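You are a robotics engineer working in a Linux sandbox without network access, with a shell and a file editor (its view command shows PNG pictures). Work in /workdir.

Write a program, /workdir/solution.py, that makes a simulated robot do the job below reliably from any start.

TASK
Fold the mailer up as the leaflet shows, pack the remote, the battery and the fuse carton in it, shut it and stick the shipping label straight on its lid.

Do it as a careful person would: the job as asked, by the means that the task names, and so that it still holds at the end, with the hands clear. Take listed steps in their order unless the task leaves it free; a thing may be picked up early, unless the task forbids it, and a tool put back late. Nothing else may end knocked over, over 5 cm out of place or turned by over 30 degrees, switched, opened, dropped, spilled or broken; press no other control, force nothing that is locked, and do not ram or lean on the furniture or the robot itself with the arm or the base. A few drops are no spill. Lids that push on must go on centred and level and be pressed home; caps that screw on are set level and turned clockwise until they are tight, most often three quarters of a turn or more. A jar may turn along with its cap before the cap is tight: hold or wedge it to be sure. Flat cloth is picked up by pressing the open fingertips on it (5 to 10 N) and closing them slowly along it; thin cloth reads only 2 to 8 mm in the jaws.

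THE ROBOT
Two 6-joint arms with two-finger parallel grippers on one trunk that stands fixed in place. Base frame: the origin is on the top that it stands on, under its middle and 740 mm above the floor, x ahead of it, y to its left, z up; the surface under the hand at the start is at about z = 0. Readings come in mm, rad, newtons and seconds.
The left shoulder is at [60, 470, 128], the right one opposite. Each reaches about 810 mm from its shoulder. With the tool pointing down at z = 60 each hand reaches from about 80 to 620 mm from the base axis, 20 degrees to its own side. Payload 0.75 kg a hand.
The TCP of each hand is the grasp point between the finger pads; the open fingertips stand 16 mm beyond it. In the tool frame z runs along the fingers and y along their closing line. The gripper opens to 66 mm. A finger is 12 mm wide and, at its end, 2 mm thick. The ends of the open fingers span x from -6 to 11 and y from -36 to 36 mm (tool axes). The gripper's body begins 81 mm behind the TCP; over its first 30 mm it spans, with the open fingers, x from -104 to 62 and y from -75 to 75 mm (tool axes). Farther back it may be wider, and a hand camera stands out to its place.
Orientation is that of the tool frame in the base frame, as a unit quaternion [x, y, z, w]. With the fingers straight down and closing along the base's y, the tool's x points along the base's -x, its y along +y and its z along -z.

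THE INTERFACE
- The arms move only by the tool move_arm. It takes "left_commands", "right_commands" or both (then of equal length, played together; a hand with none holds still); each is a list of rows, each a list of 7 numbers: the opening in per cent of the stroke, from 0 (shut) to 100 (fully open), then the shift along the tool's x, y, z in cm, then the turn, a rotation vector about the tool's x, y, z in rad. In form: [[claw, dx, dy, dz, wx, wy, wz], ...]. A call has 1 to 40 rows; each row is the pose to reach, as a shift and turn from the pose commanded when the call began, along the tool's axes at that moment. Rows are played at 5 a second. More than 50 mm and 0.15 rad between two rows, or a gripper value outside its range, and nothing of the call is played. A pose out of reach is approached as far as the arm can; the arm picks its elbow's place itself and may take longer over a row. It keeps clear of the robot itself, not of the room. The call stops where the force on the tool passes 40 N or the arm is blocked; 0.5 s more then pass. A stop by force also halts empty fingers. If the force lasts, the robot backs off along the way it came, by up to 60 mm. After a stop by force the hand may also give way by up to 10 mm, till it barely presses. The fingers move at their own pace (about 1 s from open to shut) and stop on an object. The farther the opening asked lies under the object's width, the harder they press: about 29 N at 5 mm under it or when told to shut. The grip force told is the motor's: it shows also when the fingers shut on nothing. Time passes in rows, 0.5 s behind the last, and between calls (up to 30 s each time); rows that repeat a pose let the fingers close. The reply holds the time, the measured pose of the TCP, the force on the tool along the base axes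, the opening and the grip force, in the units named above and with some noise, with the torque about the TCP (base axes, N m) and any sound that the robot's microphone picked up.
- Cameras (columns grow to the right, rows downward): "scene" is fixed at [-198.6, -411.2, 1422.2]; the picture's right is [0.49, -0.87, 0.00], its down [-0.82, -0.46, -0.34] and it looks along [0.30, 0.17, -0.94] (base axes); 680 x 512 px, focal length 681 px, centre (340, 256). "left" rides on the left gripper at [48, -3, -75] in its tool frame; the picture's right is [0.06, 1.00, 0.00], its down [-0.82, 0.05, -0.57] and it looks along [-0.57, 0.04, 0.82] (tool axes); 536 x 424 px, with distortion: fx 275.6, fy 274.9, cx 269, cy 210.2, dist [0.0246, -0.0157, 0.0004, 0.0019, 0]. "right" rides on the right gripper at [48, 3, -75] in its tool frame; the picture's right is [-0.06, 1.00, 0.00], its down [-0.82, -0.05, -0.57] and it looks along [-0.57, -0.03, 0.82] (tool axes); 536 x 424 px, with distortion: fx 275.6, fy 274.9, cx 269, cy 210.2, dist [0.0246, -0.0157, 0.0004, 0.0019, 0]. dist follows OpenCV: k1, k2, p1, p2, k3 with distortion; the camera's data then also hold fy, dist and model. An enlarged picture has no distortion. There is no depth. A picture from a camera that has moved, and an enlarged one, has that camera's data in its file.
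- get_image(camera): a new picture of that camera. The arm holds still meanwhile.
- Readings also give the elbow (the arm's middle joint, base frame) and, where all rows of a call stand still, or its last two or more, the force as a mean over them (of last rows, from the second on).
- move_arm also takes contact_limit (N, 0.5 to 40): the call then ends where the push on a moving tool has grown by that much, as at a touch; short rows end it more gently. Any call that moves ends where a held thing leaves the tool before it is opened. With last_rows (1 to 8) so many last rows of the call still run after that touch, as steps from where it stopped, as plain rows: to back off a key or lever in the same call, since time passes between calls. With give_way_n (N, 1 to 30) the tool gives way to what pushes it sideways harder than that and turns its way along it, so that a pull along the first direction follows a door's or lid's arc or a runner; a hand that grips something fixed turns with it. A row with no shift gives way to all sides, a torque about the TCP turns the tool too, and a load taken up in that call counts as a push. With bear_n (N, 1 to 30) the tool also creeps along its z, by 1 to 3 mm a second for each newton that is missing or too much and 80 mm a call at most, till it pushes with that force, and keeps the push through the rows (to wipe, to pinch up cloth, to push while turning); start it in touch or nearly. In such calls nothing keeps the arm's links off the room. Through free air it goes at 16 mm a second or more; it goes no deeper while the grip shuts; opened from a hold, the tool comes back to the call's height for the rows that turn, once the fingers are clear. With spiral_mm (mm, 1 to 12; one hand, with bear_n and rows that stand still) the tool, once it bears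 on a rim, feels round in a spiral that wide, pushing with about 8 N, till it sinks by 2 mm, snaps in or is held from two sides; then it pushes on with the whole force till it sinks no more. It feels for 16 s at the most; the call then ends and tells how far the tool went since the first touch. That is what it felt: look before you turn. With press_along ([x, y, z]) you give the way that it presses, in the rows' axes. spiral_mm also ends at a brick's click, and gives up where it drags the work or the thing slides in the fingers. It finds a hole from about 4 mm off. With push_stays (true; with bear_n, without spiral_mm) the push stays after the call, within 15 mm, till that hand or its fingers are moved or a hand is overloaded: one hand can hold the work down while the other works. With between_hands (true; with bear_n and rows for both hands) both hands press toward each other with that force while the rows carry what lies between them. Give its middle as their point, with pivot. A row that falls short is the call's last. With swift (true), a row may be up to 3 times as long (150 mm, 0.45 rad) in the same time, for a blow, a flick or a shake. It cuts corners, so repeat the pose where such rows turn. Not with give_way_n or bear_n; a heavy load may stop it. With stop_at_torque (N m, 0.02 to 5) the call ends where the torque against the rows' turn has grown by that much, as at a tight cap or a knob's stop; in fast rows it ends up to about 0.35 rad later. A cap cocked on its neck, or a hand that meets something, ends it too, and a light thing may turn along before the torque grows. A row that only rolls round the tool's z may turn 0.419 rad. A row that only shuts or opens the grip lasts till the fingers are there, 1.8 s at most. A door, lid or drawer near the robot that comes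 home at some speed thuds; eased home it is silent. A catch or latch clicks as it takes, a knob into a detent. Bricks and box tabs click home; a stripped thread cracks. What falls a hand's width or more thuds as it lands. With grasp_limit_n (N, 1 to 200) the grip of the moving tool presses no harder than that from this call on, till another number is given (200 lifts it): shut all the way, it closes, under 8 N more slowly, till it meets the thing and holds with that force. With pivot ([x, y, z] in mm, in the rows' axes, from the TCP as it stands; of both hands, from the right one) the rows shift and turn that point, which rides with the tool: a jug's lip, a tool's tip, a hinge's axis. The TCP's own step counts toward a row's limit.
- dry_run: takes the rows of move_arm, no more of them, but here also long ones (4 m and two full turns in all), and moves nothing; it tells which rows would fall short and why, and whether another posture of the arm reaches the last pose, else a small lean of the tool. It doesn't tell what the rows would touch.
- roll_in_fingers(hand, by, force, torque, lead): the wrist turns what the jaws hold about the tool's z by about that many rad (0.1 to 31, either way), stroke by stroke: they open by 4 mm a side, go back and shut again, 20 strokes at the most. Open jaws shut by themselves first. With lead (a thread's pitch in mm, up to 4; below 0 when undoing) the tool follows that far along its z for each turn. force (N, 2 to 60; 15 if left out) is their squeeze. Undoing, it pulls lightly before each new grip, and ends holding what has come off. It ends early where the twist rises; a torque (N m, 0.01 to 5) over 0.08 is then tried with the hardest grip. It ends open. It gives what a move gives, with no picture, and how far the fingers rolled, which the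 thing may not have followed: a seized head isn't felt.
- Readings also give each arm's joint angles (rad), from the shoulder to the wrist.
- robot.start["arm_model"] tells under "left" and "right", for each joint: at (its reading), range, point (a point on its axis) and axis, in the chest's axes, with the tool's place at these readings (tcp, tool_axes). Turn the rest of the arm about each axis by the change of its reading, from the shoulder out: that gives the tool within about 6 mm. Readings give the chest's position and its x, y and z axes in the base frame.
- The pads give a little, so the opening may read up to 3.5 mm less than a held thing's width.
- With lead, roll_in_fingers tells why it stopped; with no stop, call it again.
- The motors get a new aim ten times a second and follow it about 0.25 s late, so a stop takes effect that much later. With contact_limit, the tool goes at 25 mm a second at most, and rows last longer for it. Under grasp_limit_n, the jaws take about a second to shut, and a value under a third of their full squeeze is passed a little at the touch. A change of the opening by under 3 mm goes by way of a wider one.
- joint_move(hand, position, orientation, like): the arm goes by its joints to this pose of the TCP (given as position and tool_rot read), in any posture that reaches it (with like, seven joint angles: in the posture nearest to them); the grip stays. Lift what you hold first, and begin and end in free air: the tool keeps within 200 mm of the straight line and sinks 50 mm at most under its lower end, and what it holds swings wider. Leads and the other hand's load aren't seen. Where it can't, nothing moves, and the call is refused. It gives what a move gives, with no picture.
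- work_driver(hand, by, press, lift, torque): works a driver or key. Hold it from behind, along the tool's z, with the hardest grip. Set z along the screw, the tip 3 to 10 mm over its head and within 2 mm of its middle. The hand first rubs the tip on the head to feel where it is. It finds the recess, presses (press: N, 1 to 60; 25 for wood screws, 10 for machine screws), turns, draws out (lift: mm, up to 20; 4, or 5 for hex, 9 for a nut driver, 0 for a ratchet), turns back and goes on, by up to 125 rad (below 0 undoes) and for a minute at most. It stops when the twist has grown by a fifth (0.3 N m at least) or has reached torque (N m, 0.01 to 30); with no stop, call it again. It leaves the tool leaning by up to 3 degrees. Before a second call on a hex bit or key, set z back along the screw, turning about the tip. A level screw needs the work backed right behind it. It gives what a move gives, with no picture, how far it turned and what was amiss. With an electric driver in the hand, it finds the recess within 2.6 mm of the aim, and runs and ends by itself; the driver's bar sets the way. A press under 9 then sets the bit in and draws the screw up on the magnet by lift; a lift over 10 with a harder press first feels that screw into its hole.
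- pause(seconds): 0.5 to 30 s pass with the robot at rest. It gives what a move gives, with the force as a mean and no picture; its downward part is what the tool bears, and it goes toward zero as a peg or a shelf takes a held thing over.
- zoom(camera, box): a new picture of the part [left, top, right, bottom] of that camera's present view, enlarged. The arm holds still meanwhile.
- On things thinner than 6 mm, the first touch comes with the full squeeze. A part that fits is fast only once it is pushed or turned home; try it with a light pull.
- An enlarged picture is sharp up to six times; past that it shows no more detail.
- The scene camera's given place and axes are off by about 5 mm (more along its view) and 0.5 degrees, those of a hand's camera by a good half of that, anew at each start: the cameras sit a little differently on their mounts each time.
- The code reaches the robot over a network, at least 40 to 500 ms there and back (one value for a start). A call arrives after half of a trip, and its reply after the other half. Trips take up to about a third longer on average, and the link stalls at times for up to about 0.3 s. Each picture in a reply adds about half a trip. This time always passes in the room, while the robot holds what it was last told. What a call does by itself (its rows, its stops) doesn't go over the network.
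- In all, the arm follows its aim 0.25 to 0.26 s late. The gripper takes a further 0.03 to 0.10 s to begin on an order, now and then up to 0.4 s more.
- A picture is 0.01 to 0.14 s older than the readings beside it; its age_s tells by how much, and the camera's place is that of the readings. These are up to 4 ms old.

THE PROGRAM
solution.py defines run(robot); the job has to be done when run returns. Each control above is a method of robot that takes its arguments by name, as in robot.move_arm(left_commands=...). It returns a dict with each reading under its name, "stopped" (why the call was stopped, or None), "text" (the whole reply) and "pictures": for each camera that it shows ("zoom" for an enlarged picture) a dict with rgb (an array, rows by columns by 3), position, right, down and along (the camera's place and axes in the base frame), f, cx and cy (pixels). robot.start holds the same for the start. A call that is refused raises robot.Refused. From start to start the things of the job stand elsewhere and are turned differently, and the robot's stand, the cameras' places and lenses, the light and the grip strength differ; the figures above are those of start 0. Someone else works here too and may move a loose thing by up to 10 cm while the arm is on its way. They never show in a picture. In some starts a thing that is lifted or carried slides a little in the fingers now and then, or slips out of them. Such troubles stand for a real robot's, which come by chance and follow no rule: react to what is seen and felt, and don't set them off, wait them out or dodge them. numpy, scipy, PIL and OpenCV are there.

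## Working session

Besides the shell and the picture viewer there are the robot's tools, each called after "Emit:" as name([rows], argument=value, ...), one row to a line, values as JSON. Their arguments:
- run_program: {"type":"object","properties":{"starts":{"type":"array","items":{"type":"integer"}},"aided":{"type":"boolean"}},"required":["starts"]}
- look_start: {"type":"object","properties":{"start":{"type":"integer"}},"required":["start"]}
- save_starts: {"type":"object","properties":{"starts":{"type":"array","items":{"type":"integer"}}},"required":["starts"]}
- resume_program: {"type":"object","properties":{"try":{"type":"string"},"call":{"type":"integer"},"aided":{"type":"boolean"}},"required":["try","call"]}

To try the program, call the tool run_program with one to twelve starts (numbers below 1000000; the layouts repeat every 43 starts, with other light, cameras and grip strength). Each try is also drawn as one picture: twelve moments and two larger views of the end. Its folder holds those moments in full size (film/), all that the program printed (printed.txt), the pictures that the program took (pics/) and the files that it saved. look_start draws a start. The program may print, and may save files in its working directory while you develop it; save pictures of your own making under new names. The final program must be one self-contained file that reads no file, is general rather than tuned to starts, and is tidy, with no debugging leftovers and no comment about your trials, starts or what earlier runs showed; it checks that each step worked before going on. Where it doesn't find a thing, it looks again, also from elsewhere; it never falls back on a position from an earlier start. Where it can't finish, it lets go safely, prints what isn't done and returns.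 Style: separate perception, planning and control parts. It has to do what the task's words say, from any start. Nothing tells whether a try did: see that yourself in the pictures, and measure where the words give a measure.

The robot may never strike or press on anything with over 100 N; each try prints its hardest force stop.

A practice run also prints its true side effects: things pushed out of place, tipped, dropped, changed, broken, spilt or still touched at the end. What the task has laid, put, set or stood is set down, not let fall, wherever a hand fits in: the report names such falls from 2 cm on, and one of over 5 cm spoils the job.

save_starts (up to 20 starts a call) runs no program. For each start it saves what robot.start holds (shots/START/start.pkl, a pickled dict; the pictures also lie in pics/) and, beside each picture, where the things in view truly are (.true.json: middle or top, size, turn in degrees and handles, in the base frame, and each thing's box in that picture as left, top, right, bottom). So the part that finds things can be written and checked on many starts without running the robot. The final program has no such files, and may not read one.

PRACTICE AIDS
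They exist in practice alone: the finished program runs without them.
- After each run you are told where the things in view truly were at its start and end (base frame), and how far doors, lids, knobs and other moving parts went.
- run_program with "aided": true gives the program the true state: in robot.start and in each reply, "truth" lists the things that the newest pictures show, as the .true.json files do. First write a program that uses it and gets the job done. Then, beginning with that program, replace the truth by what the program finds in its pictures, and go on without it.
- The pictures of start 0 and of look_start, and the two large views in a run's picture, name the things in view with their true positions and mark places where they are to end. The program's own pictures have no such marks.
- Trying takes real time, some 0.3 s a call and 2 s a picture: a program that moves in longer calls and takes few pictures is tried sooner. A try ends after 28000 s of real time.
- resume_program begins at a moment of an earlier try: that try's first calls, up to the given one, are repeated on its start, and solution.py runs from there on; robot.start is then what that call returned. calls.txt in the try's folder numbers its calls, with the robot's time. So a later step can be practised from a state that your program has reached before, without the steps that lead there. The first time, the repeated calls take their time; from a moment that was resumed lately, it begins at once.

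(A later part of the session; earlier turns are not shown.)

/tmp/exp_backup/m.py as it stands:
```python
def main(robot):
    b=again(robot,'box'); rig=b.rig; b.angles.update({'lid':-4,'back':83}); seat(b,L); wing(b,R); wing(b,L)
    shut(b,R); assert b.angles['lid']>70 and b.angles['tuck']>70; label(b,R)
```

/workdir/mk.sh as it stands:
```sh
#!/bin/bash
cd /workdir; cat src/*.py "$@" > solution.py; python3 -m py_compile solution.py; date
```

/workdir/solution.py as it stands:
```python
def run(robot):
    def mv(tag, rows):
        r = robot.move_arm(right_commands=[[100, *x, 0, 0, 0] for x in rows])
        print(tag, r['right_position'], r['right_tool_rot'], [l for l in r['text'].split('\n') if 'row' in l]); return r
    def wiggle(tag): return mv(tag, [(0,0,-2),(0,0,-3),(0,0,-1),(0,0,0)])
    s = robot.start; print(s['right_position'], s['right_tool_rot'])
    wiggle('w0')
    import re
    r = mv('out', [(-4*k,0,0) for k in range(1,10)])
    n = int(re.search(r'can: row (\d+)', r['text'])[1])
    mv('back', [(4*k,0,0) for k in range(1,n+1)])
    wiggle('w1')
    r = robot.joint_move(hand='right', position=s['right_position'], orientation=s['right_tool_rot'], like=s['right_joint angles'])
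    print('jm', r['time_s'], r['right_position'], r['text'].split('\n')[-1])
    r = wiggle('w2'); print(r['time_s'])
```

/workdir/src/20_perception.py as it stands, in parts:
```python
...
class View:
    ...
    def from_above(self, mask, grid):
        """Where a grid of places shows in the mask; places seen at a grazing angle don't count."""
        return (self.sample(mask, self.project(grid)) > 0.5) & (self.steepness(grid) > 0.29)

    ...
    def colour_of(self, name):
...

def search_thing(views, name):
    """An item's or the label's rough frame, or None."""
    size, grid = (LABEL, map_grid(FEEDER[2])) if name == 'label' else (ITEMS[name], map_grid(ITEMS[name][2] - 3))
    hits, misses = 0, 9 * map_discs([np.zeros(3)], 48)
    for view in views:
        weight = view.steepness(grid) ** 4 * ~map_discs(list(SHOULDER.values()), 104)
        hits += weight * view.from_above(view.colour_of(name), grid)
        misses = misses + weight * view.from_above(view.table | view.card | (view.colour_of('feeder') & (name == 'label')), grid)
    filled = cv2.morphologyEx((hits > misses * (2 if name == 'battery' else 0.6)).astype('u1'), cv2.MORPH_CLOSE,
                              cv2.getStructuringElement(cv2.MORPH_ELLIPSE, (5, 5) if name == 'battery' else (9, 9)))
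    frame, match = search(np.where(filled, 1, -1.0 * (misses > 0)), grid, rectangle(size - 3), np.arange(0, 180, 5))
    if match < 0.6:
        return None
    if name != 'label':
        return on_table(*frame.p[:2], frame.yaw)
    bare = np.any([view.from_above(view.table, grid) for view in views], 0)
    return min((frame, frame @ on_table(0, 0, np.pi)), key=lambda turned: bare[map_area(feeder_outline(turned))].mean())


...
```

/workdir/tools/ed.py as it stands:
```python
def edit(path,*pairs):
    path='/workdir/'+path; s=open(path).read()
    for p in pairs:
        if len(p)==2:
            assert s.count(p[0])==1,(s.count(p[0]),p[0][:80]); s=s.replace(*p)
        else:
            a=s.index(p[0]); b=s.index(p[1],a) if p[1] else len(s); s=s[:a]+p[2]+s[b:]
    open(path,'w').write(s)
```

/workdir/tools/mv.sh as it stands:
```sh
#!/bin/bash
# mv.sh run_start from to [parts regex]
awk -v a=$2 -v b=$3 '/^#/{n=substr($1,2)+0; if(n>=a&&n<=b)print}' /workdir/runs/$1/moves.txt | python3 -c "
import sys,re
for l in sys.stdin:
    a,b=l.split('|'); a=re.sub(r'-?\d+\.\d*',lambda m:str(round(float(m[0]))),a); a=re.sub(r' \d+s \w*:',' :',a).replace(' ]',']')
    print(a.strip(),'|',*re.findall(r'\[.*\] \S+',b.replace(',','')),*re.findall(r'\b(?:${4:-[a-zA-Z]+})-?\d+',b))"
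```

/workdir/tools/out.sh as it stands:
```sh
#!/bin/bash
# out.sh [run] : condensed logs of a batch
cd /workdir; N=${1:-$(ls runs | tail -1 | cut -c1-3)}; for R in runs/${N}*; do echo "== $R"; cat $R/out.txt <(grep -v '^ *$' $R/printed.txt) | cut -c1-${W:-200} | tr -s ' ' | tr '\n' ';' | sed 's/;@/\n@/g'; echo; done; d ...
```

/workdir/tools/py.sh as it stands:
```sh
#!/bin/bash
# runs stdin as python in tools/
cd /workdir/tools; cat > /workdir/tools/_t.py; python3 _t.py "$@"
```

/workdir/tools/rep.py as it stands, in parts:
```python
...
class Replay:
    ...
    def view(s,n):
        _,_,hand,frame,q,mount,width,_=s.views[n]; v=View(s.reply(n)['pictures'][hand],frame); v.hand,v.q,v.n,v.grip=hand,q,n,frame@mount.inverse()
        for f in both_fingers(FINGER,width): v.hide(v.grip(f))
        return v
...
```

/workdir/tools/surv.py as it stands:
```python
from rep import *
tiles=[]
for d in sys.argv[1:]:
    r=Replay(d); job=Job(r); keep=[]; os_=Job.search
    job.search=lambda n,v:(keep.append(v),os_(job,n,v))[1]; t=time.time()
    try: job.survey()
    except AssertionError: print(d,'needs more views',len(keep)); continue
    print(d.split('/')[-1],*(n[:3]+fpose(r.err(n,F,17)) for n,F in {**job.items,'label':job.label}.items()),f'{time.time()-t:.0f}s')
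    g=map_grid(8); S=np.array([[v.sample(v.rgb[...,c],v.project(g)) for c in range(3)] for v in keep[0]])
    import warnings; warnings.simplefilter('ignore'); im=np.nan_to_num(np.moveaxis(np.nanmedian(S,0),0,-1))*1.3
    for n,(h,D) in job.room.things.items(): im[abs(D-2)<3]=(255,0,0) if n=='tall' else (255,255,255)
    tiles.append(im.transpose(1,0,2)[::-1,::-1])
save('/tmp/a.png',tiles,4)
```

View /tmp/a.png

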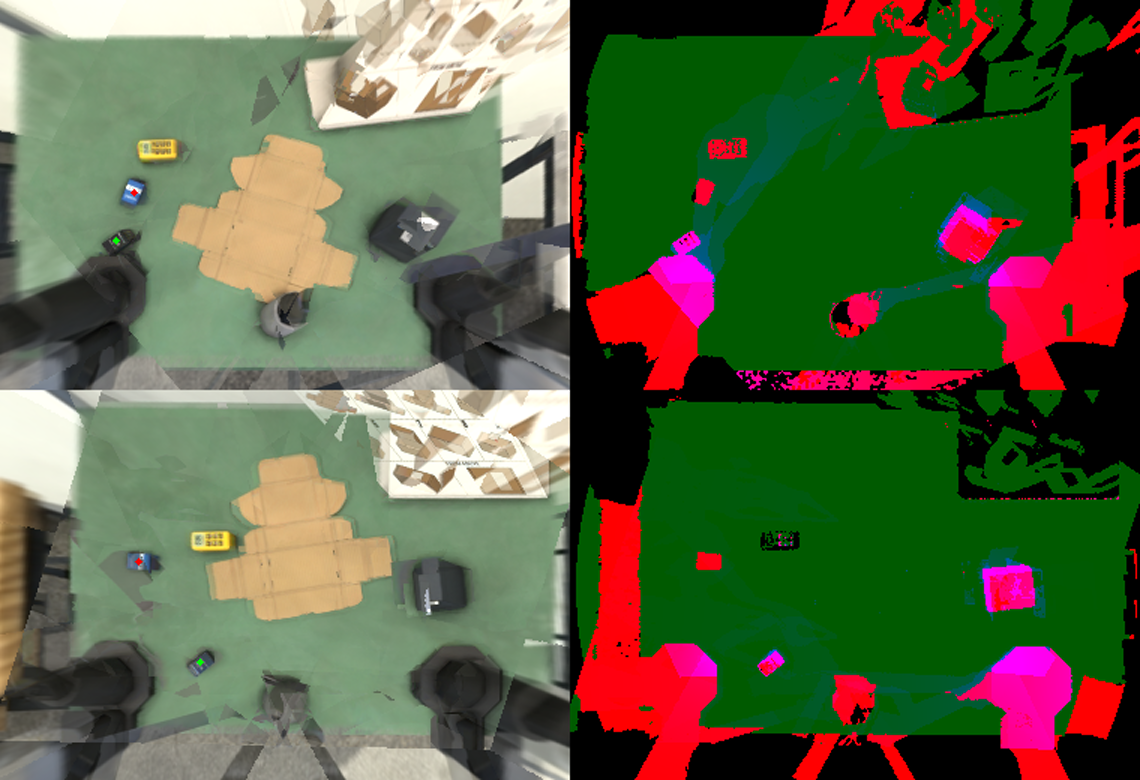

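```bash
cd /workdir/tools && ./py.sh <<'E'
from ed import edit
edit('src/20_perception.py',
("        misses = misses + weight * view.from_above(view.table | view.card | (view.colour_of('feeder') & (name == 'label')), grid)",
"        misses = misses + weight * view.from_above(np.any([view.table, view.card, *map(view.colour_of, NOT_ON[name])], 0), grid)"),
("def search_thing(views, name):","""# The things whose colours speak against a place being this thing's.
NOT_ON = {'remote': ['fuse carton'], 'battery': ['remote', 'fuse carton', 'label'], 'fuse carton': ['remote'], 'label': ['feeder']}


def search_thing(views, name):"""))
E
python3 surv.py 034_start56 034_start58 034_start39 034_start65 033_start0 033_start13 033_start15 033_start2 033_start22 033_start5 033_start7; cat devtest.py | head -30
```

```text
034_start56 rem(-2,4,3.0) bat(4,0,-5.0) fus(1,3,-8.0) lab(-1,1,-1.0) 5s
034_start58 rem(-0,0,-1.6) bat(-0,-1,1.4) fus(0,-0,3.4) lab(-2,0,-0.6) 4s
034_start39 rem(-4,-1,2.6) bat(-1,1,0.6) fus(-7,0,-27.4) lab(0,3,-7.4) 5s
034_start65 rem(-8,1,5.7) bat(1,2,1.7) fus(0,1,-5.3) lab(-1,-3,-3.3) 4s
033_start0 rem(1,-1,0.9) bat(-2,-3,-1.1) fus(-1,2,-0.1) lab(-0,6,1.9) 5s
033_start13 rem(-1,0,-1.8) bat(0,3,-4.8) fus(-1,-2,-7.8) lab(-0,-0,4.2) 4s
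033_start15 rem(-4,-0,3.6) bat(1,0,-3.4) fus(-0,-1,3.6) lab(-0,3,-0.4) 5s
033_start2 rem(1,2,3.0) bat(0,-0,-2.0) fus(1,-0,-8.0) lab(-3,1,-5.0) 5s
033_start22 rem(-7,3,5.8) bat(0,0,1.8) fus(2,-2,-5.2) lab(2,0,1.8) 5s
033_start5 rem(1,1,-4.9) bat(-2,1,-0.9) fus(-1,2,-0.9) lab(-4,0,-0.9) 6s
033_start7 rem(8,-4,1.8) bat(-5,-4,-11.2) fus(6,12,-80.2) lab(1,0,3.8) 4s
"""runs the dev build against a replayed survey followed by a perfect fake robot, to catch crashes"""
import rep,sys,os,numpy as np
os.makedirs('/tmp/t_start22',exist_ok=True); os.chdir('/tmp/t_start22')
G={'__name__':'solution'}; exec(compile(open('/workdir/solution.py').read(),'/workdir/solution.py','exec'),G)
class R(rep.Replay):
    def next(s,name):
        if s.i+1<len(s.log): s.i+=1; return s.reply(s.i)
        r=dict(s.reply({'move_arm':14,'get_image':9,'zoom':4}[name])); r['pictures']={**r['pictures'],**s.reply(10)['pictures']}; J=G['JOB']
        for h in('left','right'):
            a=J.rig[h]; F=G['forward'](h,a.wanted); r[h+'_position']=F.p; r[h+'_tool_rot']=G['Rotation'].from_matrix(F.R).as_quat(); r[h+'_width']=a.aim.opening+2
        return r
G['_real_fit']=lambda v,e,b:(e,0)
G['search_thing_']=G['search_thing']
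G['find_thing']=lambda v,n:G['JOB'].label if n=='label' else G['JOB'].items[n]
G['run'](R('032_start22'))
```

```bash
cd /workdir && ./mk.sh exp/dev2.py exp/m.py && cd tools && timeout 500 python3 devtest.py | grep -v '^$' | tail -3; tail -3 /tmp/t_start22/out.txt | cut -c1-200
```

```text
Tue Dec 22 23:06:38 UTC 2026
  #353 14s (300,0,-90.0) d(0,0,0.0)  ERR(45,13,-0.6) F85 B86 L95 oR90 rR90 iR90 beR90 oL90 rL90 iL90 beL90 feL90 wL91
   rem[-221  251    8] 164 t0 bat[-345   31    8] -37 t0 fus[-231 -124    8] 40 t0 shi[410 -20  75] 18 t0
END 14s real 36s 
```

Emit:
run_program(starts=[46,47,49,51], aided=true)

```text
start 46: the program ran to its end; ended at 491 s after 199 calls; force stops 2, the hardest at 40 N; side effects: none; picture: runs/036_start46/film.png
truly, at the start (base frame, mm): mailer middle [204.0, -16.0, 2.0], turned -108.0 degrees; remote middle [372.0, 279.0, 8.0], turned -98.0 degrees; mailer inside top [208.0, -17.0, 3.0], turned -108.0 degrees; battery middle [459.0, 131.0, 8.0], turned 173.0 degrees; fuse carton middle [169.0, 278.0, 8.0], turned 27.0 degrees; shipping label middle [226.0, -418.0, 75.0], turned -113.0 degrees; mailer lid middle [382.0, -74.0, 2.0], turned to -0.0 degrees (shut 90.0, open 0.0); mailer back wall middle [294.0, -45.0, 2.0], turned to -0.0 degrees (shut 90.0, open 0.0); mailer right lid wing middle [347.0, -182.0, 2.0], turned to 0.0 degrees (shut 90.0, open 0.0); mailer right back ear middle [255.0, -160.0, 2.0], turned to 0.0 degrees (shut 90.0, open 0.0); mailer tuck flap middle [467.0, -101.0, 2.0], turned to -0.0 degrees (shut 90.0, open 0.0); mailer left lid wing middle [417.0, 34.0, 2.0], turned to 0.0 degrees (shut 90.0, open 0.0); mailer left back ear middle [330.0, 71.0, 2.0], turned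 to 0.0 degrees (shut 90.0, open 0.0); mailer left inner wall middle [269.0, 185.0, 2.0], turned to 0.0 degrees (shut 90.0, open 0.0); mailer left wall top middle [258.0, 149.0, 2.0], turned to 0.0 degrees (shut 90.0, open 0.0); mailer right outer wall middle [163.0, -143.0, 2.0], turned to -0.0 degrees (shut 90.0, open 0.0)
truly, at the end (base frame, mm): mailer middle [290.0, -2.0, 2.0], turned -90.0 degrees; remote middle [431.0, 335.0, 8.0], turned -128.0 degrees; mailer inside top [294.0, -2.0, 3.0], turned -90.0 degrees; battery middle [534.0, 291.0, 8.0], turned -127.0 degrees; fuse carton middle [169.0, 278.0, 8.0], turned 27.0 degrees; shipping label middle [226.0, -418.0, 75.0], turned -113.0 degrees; mailer right lid wing middle [373.0, -115.0, 128.0], turned to 1.4 degrees (shut 90.0, open 0.0); mailer left lid wing middle [368.0, 112.0, 129.0], turned to 9.8 degrees (shut 90.0, open 0.0); mailer left inner wall middle [290.0, 112.0, 80.0], turned to 77.3 degrees (shut 90.0, open 0.0); mailer left wall top middle [289.0, 142.0, 60.0], turned to 23.8 degrees (shut 90.0, open 0.0); mailer tuck flap middle [394.0, -1.0, 214.0], turned to -9.5 degrees (shut 90.0, open 0.0); mailer right back ear middle [331.0, -102.0, 40.0], turned to 78.1 degrees (shut 90.0, open 0.0); mailer right inner wall middle [292.0, -213.0, 3.0], turned to 0.9 degrees (shut 90.0, open 0.0); mailer left outer wall middle [290.0, 119.0, 29.0], turned to 50.6 degrees (shut 90.0, open 0.0); mailer right front ear middle [255.0, -101.0, 38.0], turned to 82.2 degrees (shut 90.0, open 0.0); mailer left back ear middle [330.0, 97.0, 40.0], turned to 80.7 degrees (shut 90.0, open 0.0)
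truly, parts that move: mailer lid turns from 90 (shut) to 0 (open) degrees: -0 at the start, -0.5 to 11.7 on the way, 0.7 at the end; mailer back wall turns from 90 (shut) to 0 (open) degrees: -0 at the start, -0.1 to 86.4 on the way, 86.1 at the end; mailer right lid wing turns from 90 (shut) to 0 (open) degrees: 0 at the start, 0 to 4.9 on the way, 1.4 at the end; mailer right back ear turns from 90 (shut) to 0 (open) degrees: 0 at the start, -9.6 to 139.2 on the way, 78.1 at the end; mailer tuck flap turns from 90 (shut) to 0 (open) degrees: -0 at the start, -25.1 to -0 on the way, -9.5 at the end; mailer left lid wing turns from 90 (shut) to 0 (open) degrees: 0 at the start, 0 to 24.4 on the way, 9.8 at the end; mailer left back ear turns from 90 (shut) to 0 (open) degrees: 0 at the start, -1 to 141.8 on the way, 80.7 at the end; mailer left inner wall turns from 90 (shut) to 0 (open) degrees: 0 at the start, -0.3 to 131.6 on the way, 77.3 at the end
Stopped: this kept failing: roll side left. Not done: folding the mailer, packing the items, shutting the lid, sticking the label on.

start 47: the program ran to its end; ended at 50 s after 35 calls; force stops 0; side effects: none; picture: runs/036_start47/film.png
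truly, at the start (base frame, mm): mailer middle [183.0, 84.0, 2.0], turned -116.0 degrees; remote middle [455.0, 262.0, 8.0], turned -47.0 degrees; mailer inside top [187.0, 82.0, 3.0], turned -116.0 degrees; battery middle [329.0, 361.0, 8.0], turned -73.0 degrees; fuse carton middle [160.0, 328.0, 8.0], turned 164.0 degrees; shipping label middle [290.0, -330.0, 75.0], turned -82.0 degrees; label feeder middle [333.0, -324.0, 38.0], turned -82.0 degrees; leaflet middle [614.0, -393.0, 133.0], turned -95.0 degrees; mailer left inner wall middle [275.0, 274.0, 2.0], turned to 0.0 degrees (shut 90.0, open 0.0); mailer left wall top middle [259.0, 240.0, 2.0], turned to 0.0 degrees (shut 90.0, open 0.0); mailer left outer wall middle [242.0, 205.0, 2.0], turned to -0.0 degrees (shut 90.0, open 0.0); mailer left back ear middle [320.0, 152.0, 2.0], turned to 0.0 degrees (shut 90.0, open 0.0); mailer left front ear middle [152.0, 234.0, 2.0], turned to -0.0 degrees (shut 90.0, open 0.0); mailer left lid wing middle [401.0, 104.0, 2.0], turned to 0.0 degrees (shut 90.0, open 0.0); mailer right lid wing middle [302.0, -100.0, 2.0], turned to 0.0 degrees (shut 90.0, open 0.0); mailer back wall middle [268.0, 43.0, 2.0], turned to -0.0 degrees (shut 90.0, open 0.0)
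truly, at the end (base frame, mm): mailer middle [183.0, 84.0, 2.0], turned -116.0 degrees; remote middle [455.0, 262.0, 8.0], turned -47.0 degrees; mailer inside top [187.0, 82.0, 3.0], turned -116.0 degrees; battery middle [329.0, 361.0, 8.0], turned -73.0 degrees; fuse carton middle [160.0, 328.0, 8.0], turned 164.0 degrees; shipping label middle [290.0, -330.0, 75.0], turned -82.0 degrees; mailer left lid wing middle [401.0, 104.0, 2.0], turned to 0.0 degrees (shut 90.0, open 0.0); mailer right inner wall middle [91.0, -106.0, 2.0], turned to 0.0 degrees (shut 90.0, open 0.0); mailer left back ear middle [320.0, 152.0, 2.0], turned to 0.0 degrees (shut 90.0, open 0.0); mailer right wall top middle [107.0, -71.0, 2.0], turned to 0.0 degrees (shut 90.0, open 0.0); mailer left inner wall middle [275.0, 274.0, 2.0], turned to 0.0 degrees (shut 90.0, open 0.0); mailer right outer wall middle [124.0, -37.0, 2.0], turned to -0.0 degrees (shut 90.0, open 0.0); mailer left wall top middle [259.0, 240.0, 2.0], turned to 0.0 degrees (shut 90.0, open 0.0); mailer right back ear middle [214.0, -66.0, 2.0], turned to 0.0 degrees (shut 90.0, open 0.0); mailer left outer wall middle [242.0, 205.0, 2.0], turned to -0.0 degrees (shut 90.0, open 0.0); mailer right front ear middle [46.0, 16.0, 2.0], turned to -0.0 degrees (shut 90.0, open 0.0)
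truly, parts that move: mailer left inner wall turns from 90 (shut) to 0 (open) degrees: 0 at the start, 0 to 0 on the way, 0 at the end; mailer left wall top turns from 90 (shut) to 0 (open) degrees: 0 at the start, 0 to 0 on the way, 0 at the end; mailer left outer wall turns from 90 (shut) to 0 (open) degrees: -0 at the start, -0 to -0 on the way, -0 at the end; mailer left back ear turns from 90 (shut) to 0 (open) degrees: 0 at the start, 0 to 0 on the way, 0 at the end; mailer left front ear turns from 90 (shut) to 0 (open) degrees: -0 at the start, -0 to -0 on the way, -0 at the end; mailer left lid wing turns from 90 (shut) to 0 (open) degrees: 0 at the start, 0 to 0 on the way, 0 at the end; mailer right lid wing turns from 90 (shut) to 0 (open) degrees: 0 at the start, 0 to 0 on the way, 0 at the end; mailer back wall turns from 90 (shut) to 0 (open) degrees: -0 at the start, -0 to -0 on the way, -0 at the end
Stopped: this kept failing: pick up remote. Not done: placing the mailer, folding the mailer, packing the items, shutting the lid, sticking the label on.

start 49: the program ran to its end; ended at 411 s after 168 calls; force stops 0; side effects: none; picture: runs/036_start49/film.png
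truly, at the start (base frame, mm): mailer middle [259.0, -40.0, 2.0], turned -114.0 degrees; remote middle [314.0, 311.0, 8.0], turned -72.0 degrees; mailer inside top [263.0, -42.0, 3.0], turned -114.0 degrees; battery middle [81.0, 213.0, 8.0], turned -50.0 degrees; fuse carton middle [253.0, 478.0, 8.0], turned -109.0 degrees; shipping label middle [413.0, -357.0, 75.0], turned -79.0 degrees; mailer back wall middle [346.0, -79.0, 2.0], turned to -0.0 degrees (shut 90.0, open 0.0); mailer left outer wall middle [314.0, 82.0, 2.0], turned to -0.0 degrees (shut 90.0, open 0.0); mailer left back ear middle [394.0, 33.0, 2.0], turned to 0.0 degrees (shut 90.0, open 0.0); mailer front wall middle [173.0, -2.0, 2.0], turned to 0.0 degrees (shut 90.0, open 0.0); mailer left wall top middle [330.0, 118.0, 2.0], turned to 0.0 degrees (shut 90.0, open 0.0); mailer left front ear middle [223.0, 109.0, 2.0], turned to -0.0 degrees (shut 90.0, open 0.0); mailer right outer wall middle [205.0, -163.0, 2.0], turned to -0.0 degrees (shut 90.0, open 0.0); mailer right back ear middle [295.0, -189.0, 2.0], turned to 0.0 degrees (shut 90.0, open 0.0); mailer lid middle [430.0, -116.0, 2.0], turned to -0.0 degrees (shut 90.0, open 0.0); mailer left inner wall middle [345.0, 153.0, 2.0], turned to 0.0 degrees (shut 90.0, open 0.0)
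truly, at the end (base frame, mm): mailer middle [280.0, 53.0, 2.0], turned -77.0 degrees; remote middle [373.0, 390.0, 8.0], turned -102.0 degrees; mailer inside top [284.0, 54.0, 3.0], turned -77.0 degrees; battery middle [81.0, 213.0, 8.0], turned -50.0 degrees; fuse carton middle [253.0, 478.0, 8.0], turned -109.0 degrees; shipping label middle [413.0, -357.0, 75.0], turned -79.0 degrees; mailer right lid wing middle [383.0, -41.0, 128.0], turned to 0.4 degrees (shut 90.0, open 0.0); mailer left lid wing middle [328.0, 179.0, 129.0], turned to 10.9 degrees (shut 90.0, open 0.0); mailer right inner wall middle [305.0, -59.0, 80.0], turned to 71.3 degrees (shut 90.0, open 0.0); mailer right wall top middle [312.0, -88.0, 60.0], turned to 28.3 degrees (shut 90.0, open 0.0); mailer tuck flap middle [376.0, 74.0, 215.0], turned to -9.5 degrees (shut 90.0, open 0.0); mailer right outer wall middle [307.0, -65.0, 29.0], turned to 50.6 degrees (shut 90.0, open 0.0); mailer right back ear middle [340.0, -36.0, 40.0], turned to 79.1 degrees (shut 90.0, open 0.0); mailer left back ear middle [296.0, 159.0, 40.0], turned to 78.0 degrees (shut 90.0, open 0.0); mailer right front ear middle [266.0, -51.0, 38.0], turned to 82.4 degrees (shut 90.0, open 0.0); mailer left inner wall middle [234.0, 259.0, 3.0], turned to 0.7 degrees (shut 90.0, open 0.0)
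truly, parts that move: mailer back wall turns from 90 (shut) to 0 (open) degrees: -0 at the start, -0 to 86.7 on the way, 85.2 at the end; mailer left outer wall turns from 90 (shut) to 0 (open) degrees: -0 at the start, -0 to 0.3 on the way, 0 at the end; mailer left back ear turns from 90 (shut) to 0 (open) degrees: 0 at the start, -1 to 139.6 on the way, 78 at the end; mailer front wall turns from 90 (shut) to 0 (open) degrees: 0 at the start, 0 to 143.5 on the way, 85 at the end; mailer left wall top turns from 90 (shut) to 0 (open) degrees: 0 at the start, 0 to 0.1 on the way, 0.1 at the end; mailer left front ear turns from 90 (shut) to 0 (open) degrees: -0 at the start, -7.1 to 144.5 on the way, 81.3 at the end; mailer right outer wall turns from 90 (shut) to 0 (open) degrees: -0 at the start, -0.6 to 91.7 on the way, 50.6 at the end; mailer right back ear turns from 90 (shut) to 0 (open) degrees: 0 at the start, -11.6 to 135.1 on the way, 79.1 at the end
Stopped: this kept failing: roll side right. Not done: folding the mailer, packing the items, shutting the lid, sticking the label on.

start 51: the program ran to its end; ended at 437 s after 181 calls; force stops 0; side effects: none; picture: runs/036_start51/film.png
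truly, at the start (base frame, mm): mailer middle [218.0, 16.0, 2.0], turned -113.0 degrees; remote middle [427.0, 257.0, 8.0], turned 73.0 degrees; mailer inside top [222.0, 14.0, 3.0], turned -113.0 degrees; battery middle [175.0, 257.0, 8.0], turned -135.0 degrees; fuse carton middle [360.0, 409.0, 8.0], turned 161.0 degrees; shipping label middle [285.0, -417.0, 75.0], turned -102.0 degrees; mailer back wall middle [305.0, -21.0, 2.0], turned to -0.0 degrees (shut 90.0, open 0.0); mailer lid middle [391.0, -58.0, 2.0], turned to -0.0 degrees (shut 90.0, open 0.0); mailer left back ear middle [352.0, 91.0, 2.0], turned to 0.0 degrees (shut 90.0, open 0.0); mailer right back ear middle [256.0, -133.0, 2.0], turned to 0.0 degrees (shut 90.0, open 0.0); mailer left outer wall middle [271.0, 139.0, 2.0], turned to -0.0 degrees (shut 90.0, open 0.0); mailer left lid wing middle [435.0, 46.0, 2.0], turned to 0.0 degrees (shut 90.0, open 0.0); mailer right outer wall middle [166.0, -108.0, 2.0], turned to -0.0 degrees (shut 90.0, open 0.0); mailer right lid wing middle [346.0, -162.0, 2.0], turned to 0.0 degrees (shut 90.0, open 0.0); mailer front wall middle [132.0, 53.0, 2.0], turned to 0.0 degrees (shut 90.0, open 0.0); mailer left wall top middle [286.0, 175.0, 2.0], turned to 0.0 degrees (shut 90.0, open 0.0)
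truly, at the end (base frame, mm): mailer middle [249.0, 91.0, 2.0], turned -76.0 degrees; remote middle [467.0, 339.0, 8.0], turned 104.0 degrees; mailer inside top [253.0, 92.0, 3.0], turned -76.0 degrees; battery middle [95.0, 279.0, 8.0], turned -135.0 degrees; fuse carton middle [360.0, 409.0, 8.0], turned 161.0 degrees; shipping label middle [285.0, -417.0, 75.0], turned -102.0 degrees; mailer left lid wing middle [302.0, 220.0, 128.0], turned to 10.4 degrees (shut 90.0, open 0.0); mailer right lid wing middle [362.0, 2.0, 127.0], turned to 0.3 degrees (shut 90.0, open 0.0); mailer right inner wall middle [277.0, -20.0, 81.0], turned to 72.3 degrees (shut 90.0, open 0.0); mailer right wall top middle [284.0, -49.0, 60.0], turned to 26.8 degrees (shut 90.0, open 0.0); mailer tuck flap middle [357.0, 118.0, 212.0], turned to -8.5 degrees (shut 90.0, open 0.0); mailer left back ear middle [265.0, 198.0, 41.0], turned to 77.9 degrees (shut 90.0, open 0.0); mailer right back ear middle [313.0, 4.0, 41.0], turned to 79.2 degrees (shut 90.0, open 0.0); mailer right outer wall middle [279.0, -27.0, 29.0], turned to 50.8 degrees (shut 90.0, open 0.0); mailer left inner wall middle [197.0, 295.0, 3.0], turned to 1.1 degrees (shut 90.0, open 0.0); mailer left front ear middle [189.0, 177.0, 38.0], turned to 82.1 degrees (shut 90.0, open 0.0)
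truly, parts that move: mailer back wall turns from 90 (shut) to 0 (open) degrees: -0 at the start, -0 to 85.8 on the way, 85.3 at the end; mailer lid turns from 90 (shut) to 0 (open) degrees: -0 at the start, -0.7 to 13.1 on the way, 2.2 at the end; mailer left back ear turns from 90 (shut) to 0 (open) degrees: 0 at the start, -1 to 139.5 on the way, 77.9 at the end; mailer right back ear turns from 90 (shut) to 0 (open) degrees: 0 at the start, -11.3 to 139.8 on the way, 79.2 at the end; mailer left outer wall turns from 90 (shut) to 0 (open) degrees: -0 at the start, -0 to 0.3 on the way, 0 at the end; mailer left lid wing turns from 90 (shut) to 0 (open) degrees: 0 at the start, 0 to 24.8 on the way, 10.4 at the end; mailer right outer wall turns from 90 (shut) to 0 (open) degrees: -0 at the start, -1.2 to 91 on the way, 50.8 at the end; mailer right lid wing turns from 90 (shut) to 0 (open) degrees: 0 at the start, 0 to 0.3 on the way, 0.3 at the end
Stopped: this kept failing: roll side right. Not done: folding the mailer, packing the items, shutting the lid, sticking the label on.
```

```bash
cd /workdir && W=130 tools/out.sh
```

```text
== runs/036_start46
calib 9 / 10 (201,-21,-108.3) gauge (6,-1,-0.3);survey rem err(1,-2,3.3) bat err(5,1,2.3) fus err(-1,-4,3.3) lab err(-1,3,-1.7)
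@17 set_up; slide to [300. 30. -83.]; #20 saw remote err(-0,-3,-0.0); #22 saw remote err(-1,-6,-0.1); park remote (425,334,51.7); #33 saw battery err(2,1,0.7); #35 saw battery err(1,2,0.3); park battery (535,283,-126.9); >> 49 ['stopped in row 7 (right hand): the force on the tool passed its limit at 40 N (the readings are from after the stop); t; #53 112s (233,-10,-102.5) d(32,-71,-19.5) ; #56 117s (233,-10,-102.4) d(0,0,0.0) ; #64 142s (300,27,-84.2) d(3,-0,-1.2) rL5;calib 8 / 8 (300,28,-84.1) gauge (5,-4,-0.2)
@76 raise_front; by right slack 19; #90 192s (301,28,-84.5) d(0,2,-0.4) F85 feR-8 feL-8
@90 raise_back; by left slack 15; #110 242s (299,28,-82.6) d(-0,-3,1.9) F82 B80 T-10 wL9
@110 fold_ears; by left slack 29; #124 286s (299,26,-83.8) d(2,-0,-1.2) F72 B64 L-1 beL80 feL85
@124 fold_ears; by right slack 36; #138 329s (298,27,-83.5) d(-1,-1,0.2) F74 beR78 feR83
@138 break_side; by left slack 38; #150 355s (300,27,-84.0) d(1,3,-0.5) F86 B67 oL23
@150 roll_side; by left slack 8; >> 163 ['stopped in row 2 (left hand): the force on the tool passed its limit at 40 N (the readings are from after the stop); t; #167 401s (287,14,-96.7) d(11,-15,-12.7) B73 L2 oL49 rL20 iL64 beL82 feL90 ERR(-0,-0,-0.0) feL5; #170 412s (286,14,-96.7) d(1,-0,-0.0) B73 L2 oL50 rL9 iL74 beL82 feL90
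@170 roll_side; slide to [285. 0. -90.]; #179 438s (290,1,-89.8) d(-1,5,0.2) rL12 iL71 ERR(0,-1,0.0) feL7; by left slack 15; #198 483s (287,-7,-89.9) d(8,-3,-0.1) B79 oL50 rL22 iL79 beL82 feL95
@198 roll_side; by left slack 23;END 490s real 919s F87 B86 T-10 beR78 feR82 oL51 rL24 iL77 beL81 feL89 wL10;Stopped: this kept failing: roll side left. Not done: folding the mailer, packing the items, shutting the lid, sticking the label ;
== runs/036_start47
calib 9 / 10 (186,83,-116.0) gauge (-0,3,-0.1);survey rem err(-1,-2,2.1) bat err(3,-1,-1.9) fus err(-2,3,1.1) lab err(1,0,-2.9)
@17 set_up; slide to [300. 75. -83.]; #20 saw remote err(1,-2,0.8); #22 saw remote NONE; #24 saw remote err(1,-2,0.7); #26 saw remote NONE; #28 saw remote err(0,-3,0.1); #30 saw remote NONE; #32 saw remote err(1,-3,0.9); #34 saw remote NONE;END 50s real 87s ;Stopped: this kept failing: pick up remote. Not done: placing the mailer, folding the mailer, packing the items, shutting the lid,;
== runs/036_start49
calib 10 / 10 (255,-42,-114.1) gauge (3,-3,-0.1);survey rem err(1,-2,-2.9) bat err(2,3,5.1) fus err(7,5,4.1) lab err(-3,1,-5.9)
@17 set_up; slide to [300. 60. -83.]; #20 saw remote err(-1,-2,0.5); #22 saw remote err(-1,-5,1.0); park remote (365,389,78.9); #39 75s (299,59,-84.6) d(1,-1,-1.6) ;calib 8 / 8 (300,59,-84.5) gauge (1,-4,-0.1)
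@51 raise_front; by right slack 21; #65 124s (301,60,-85.1) d(-1,2,-0.6) F85 feR-6 feL-6
@65 raise_back; by left slack 25; #85 175s (302,60,-84.5) d(0,1,0.6) F77 B80 L2 T-12 wL12
@85 fold_ears; by left slack 26; #99 219s (301,59,-84.6) d(1,-1,-0.1) F75 B64 L-1 beL78 feL82
@99 fold_ears; by right slack 40; #113 262s (301,59,-84.5) d(0,-0,0.1) F75 beR76 feR82
@113 break_side; by right slack 22; #125 287s (301,60,-83.6) d(-1,0,1.0) F85 B65 oR25
@125 roll_side; by right slack 17; #144 336s (278,52,-77.1) d(6,-24,6.5) B74 oR50 rR34 iR64 beR77 feR86; #147 351s (277,51,-77.1) d(0,-0,0.0) B74 oR50 rR37 iR60 beR79 feR85
@147 roll_side; by right slack 2; >> 158 ['stopped in row 4 (right hand): the held thing left the tool; the commanded pose is now the measured one']; #167 401s (276,52,-77.4) d(-0,-1,-0.3) B80 oR51 rR14 iR86 beR82 feR86 ERR(0,-0,0.2) rR-15 iR15
@167 roll_side; by right slack 7;END 411s real 796s F85 B85 T-10 oR51 rR28 iR71 beR79 feR82 beL78 feL81 wL11;Stopped: this kept failing: roll side right. Not done: folding the mailer, packing the items, shutting the lid, sticking the label;
== runs/036_start51
calib 10 / 10 (217,16,-113.0) gauge (-0,-2,0.0);survey rem err(-2,1,2.0) bat err(2,0,-0.0) fus err(0,6,4.0) lab err(0,-3,-3.0)
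@17 set_up; slide to [285. 90. -83.]; #20 saw remote err(-0,1,0.5); #22 saw remote err(0,3,0.8); park remote (462,339,103.8); #33 saw battery err(-0,-1,-0.6); #35 saw battery err(-0,-3,0.0); park battery (91,280,45.0); #52 98s (286,91,-83.4) d(-1,1,-0.4) ;calib 8 / 8 (286,91,-83.5) gauge (-1,-1,0.2)
@64 raise_front; by right slack 11; #78 147s (289,92,-83.7) d(-1,3,-0.2) F84 feR-4 feL-6
@78 raise_back; by left slack 24; #98 198s (290,94,-82.7) d(-2,1,1.0) F77 B81 L2 T-12 wL11
@98 fold_ears; by left slack 14; #112 241s (288,93,-82.9) d(1,-1,-0.2) F74 B64 L-1 beL78 feL83
@112 fold_ears; by right slack 16; #126 285s (288,93,-82.7) d(-0,-0,0.2) F74 beR78 feR84
@126 break_side; by right slack 31; #138 309s (288,95,-81.9) d(-3,-0,0.8) F85 oR25
@138 roll_side; by right slack 29; #157 357s (263,94,-76.1) d(-2,-24,5.8) B73 oR51 rR10 iR87 beR79 feR88 iL0 ERR(-0,-0,-0.1) rR-23 iR23; #160 369s (263,94,-76.1) d(-0,-0,-0.0) B73 oR51 rR30 iR69 beR80 feR90 ERR(-0,-0,-0.1) feR6
@160 roll_side; by right slack 20; >> 171 ['stopped in row 4 (right hand): the held thing left the tool; the commanded pose is now the measured one']; #180 424s (247,91,-75.7) d(-1,-16,0.4) B77 oR51 rR27 iR70 beR82 feR86
@180 roll_side; by right slack 21;END 437s real 836s F85 B85 T-8 oR51 rR27 iR72 beR79 feR89 beL78 feL82 wL10;Stopped: this kept failing: roll side right. Not done: folding the mailer, packing the items, shutting the lid, sticking the label;
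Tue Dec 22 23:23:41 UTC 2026
```

```bash
cd /workdir && tools/mv.sh 036_start49 126 142 'F|B|oR|rR|iR|beR|feR' | cut -c1-170;  tools/mv.sh 036_start49 152 160 'F|B|oR|rR|iR|beR|feR' | cut -c1-170; grep -n "def finish\|def latch\|def roll\|def hold_back\|def backstop\|def close" exp/*.py
```

```text
#126 :1213 r[228 0 48] e[0 0 0] F[0 1 2] w66 l[-50 -5 100] e[0 0 0] F[-6 -3 -1] w0 | [305 61 2] -84 F85 B65 oR24
#127 :1214 l[-49 -6 14] e[1 -1 0] F[1 0 2] w0 | [305 61 2] -84 F85 B65 oR24 feR82
#128 :1214 l[-51 -7 2] e[-1 -2 -1] F[6 1 17] w0 | [305 61 2] -84 F85 B65 oR24 feR82
#129 :1215 r[83 -2 87] e[0 0 -3] F[-7 4 2] w66 l[-51 -7 2] e[-1 -2 -1] F[4 0 21] w0 | [305 61 2] -84 F82 B65 oR83 rR64 iR19 beR86 feR88
#130 :1216 r[79 -3 69] e[-2 -1 1] F[4 -3 3] w56 l[-51 -7 2] e[-1 -2 -1] F[3 0 21] w0 | [305 61 2] -84 F82 B65 oR82 rR62 iR35 beR86 feR88
#131 :1217 l[-131 -20 110] e[-1 0 0] F[5 2 -1] w0 | [305 62 2] -83 F82 B65 oR82 rR62 iR35 beR86 feR88
#132 :1185 l[-61 -35 60] e[0 -2 -1] F[-5 -4 0] w50 | [306 61 2] -84 F90 B65 oR82 rR62 iR36 beR86 feR89
#133 :1186 l[-97 119 138] e[0 0 -1] F[1 1 3] w66 | [306 61 2] -84 F86 B65 oR82 rR62 iR36 beR86 feR88
#134 :1188 l[-99 39 166] e[-3 3 -1] F[3 7 2] w66 | [290 54 7] -73 F86 B68 oR90 rR58 iR35 beR104 feR90
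#135 :1219 r[75 0 59] e[-6 3 18] F[6 -5 15] w37 | [286 62 2] -70 F85 B68 oR92 rR20 iR100 beR97 feR110
#136 :1220 r[84 -1 55] e[-10 1 21] F[-9 4 13] w25 | [290 61 4] -73 F85 B73 oR89 rR30 iR110 beR89 feR90
#137 :1221 r[85 -1 55] e[-10 1 20] F[-10 3 13] w25 | [290 60 4] -73 F85 B73 oR89 rR30 iR111 beR89 feR90
#138 :1222 r[85 -1 55] e[-10 1 20] F[-4 0 30] w25 | [290 60 4] -73 F85 oR89 rR30 iR111 beR89 feR90
#139 :1223 r[85 -1 56] e[-10 1 21] F[8 -6 28] w25 | [291 60 2] -74 F85 B74 oR90 rR32 iR113 beR90 feR90
#140 :1224 r[86 -1 57] e[-9 1 22] F[-9 1 13] w25 | [291 60 2] -74 F85 B74 oR89 rR32 iR111 beR89 feR90
#141 :1225 r[93 -1 37] e[-2 0 2] F[-5 4 0] w45 | [295 43 2] -72 F85 B74 oR89 rR36 iR103 beR89 feR89
#142 :1228 r[231 18 252] e[1 3 2] F[2 -5 -4] w66 l[-229 14 250] e[1 -1 0] F[3 5 3] w66 | [281 53 2] -77 F85 B74 oR50 rR33 iR65 beR77 feR82
#152 :1216 r[83 -1 66] e[2 1 -3] F[5 -3 1] w56 l[-51 -4 2] e[-1 1 -1] F[4 1 20] w0 | [281 53 2] -77 F82 B72 oR77 rR34 iR73 beR85 feR87
#153 :1217 l[-130 -20 110] e[0 0 0] F[5 1 1] w0 | [281 54 2] -77 F82 B72 oR78 rR35 iR73 beR85 feR87
#154 :1185 l[-60 -34 60] e[1 0 -1] F[-5 -3 -1] w50 | [284 54 2] -79 F88 B72 oR78 rR35 iR73 beR85 feR88
#155 :1186 l[-96 100 151] e[1 1 1] F[-5 -3 -1] w66 | [284 54 2] -79 F86 B72 oR77 rR35 iR72 beR85 feR88
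#156 :1188 l[-97 36 166] e[-1 0 -1] F[5 5 2] w66 | [278 56 2] -76 F85 B84 oR75 rR37 iR72 beR87 feR87
#157 :1219 r[71 -1 58] e[-10 2 17] F[1 -2 13] w41 | [276 60 2] -76 F85 B87 oR87 rR5 iR116 beR103 feR89
#159 :1220 r[91 -2 42] e[-3 0 7] F[-2 1 4] w11 | [280 53 3] -78 F85 B87 oR90 rR52 iR123 beR90 feR90
#160 :1221 r[92 -1 41] e[-2 1 6] F[-3 2 8] w8 | [281 55 9] -78 F85 B86 oR90 rR58 iR121 beR90 feR90
exp/b2.py:12:def roll(b,h,first=True):
```

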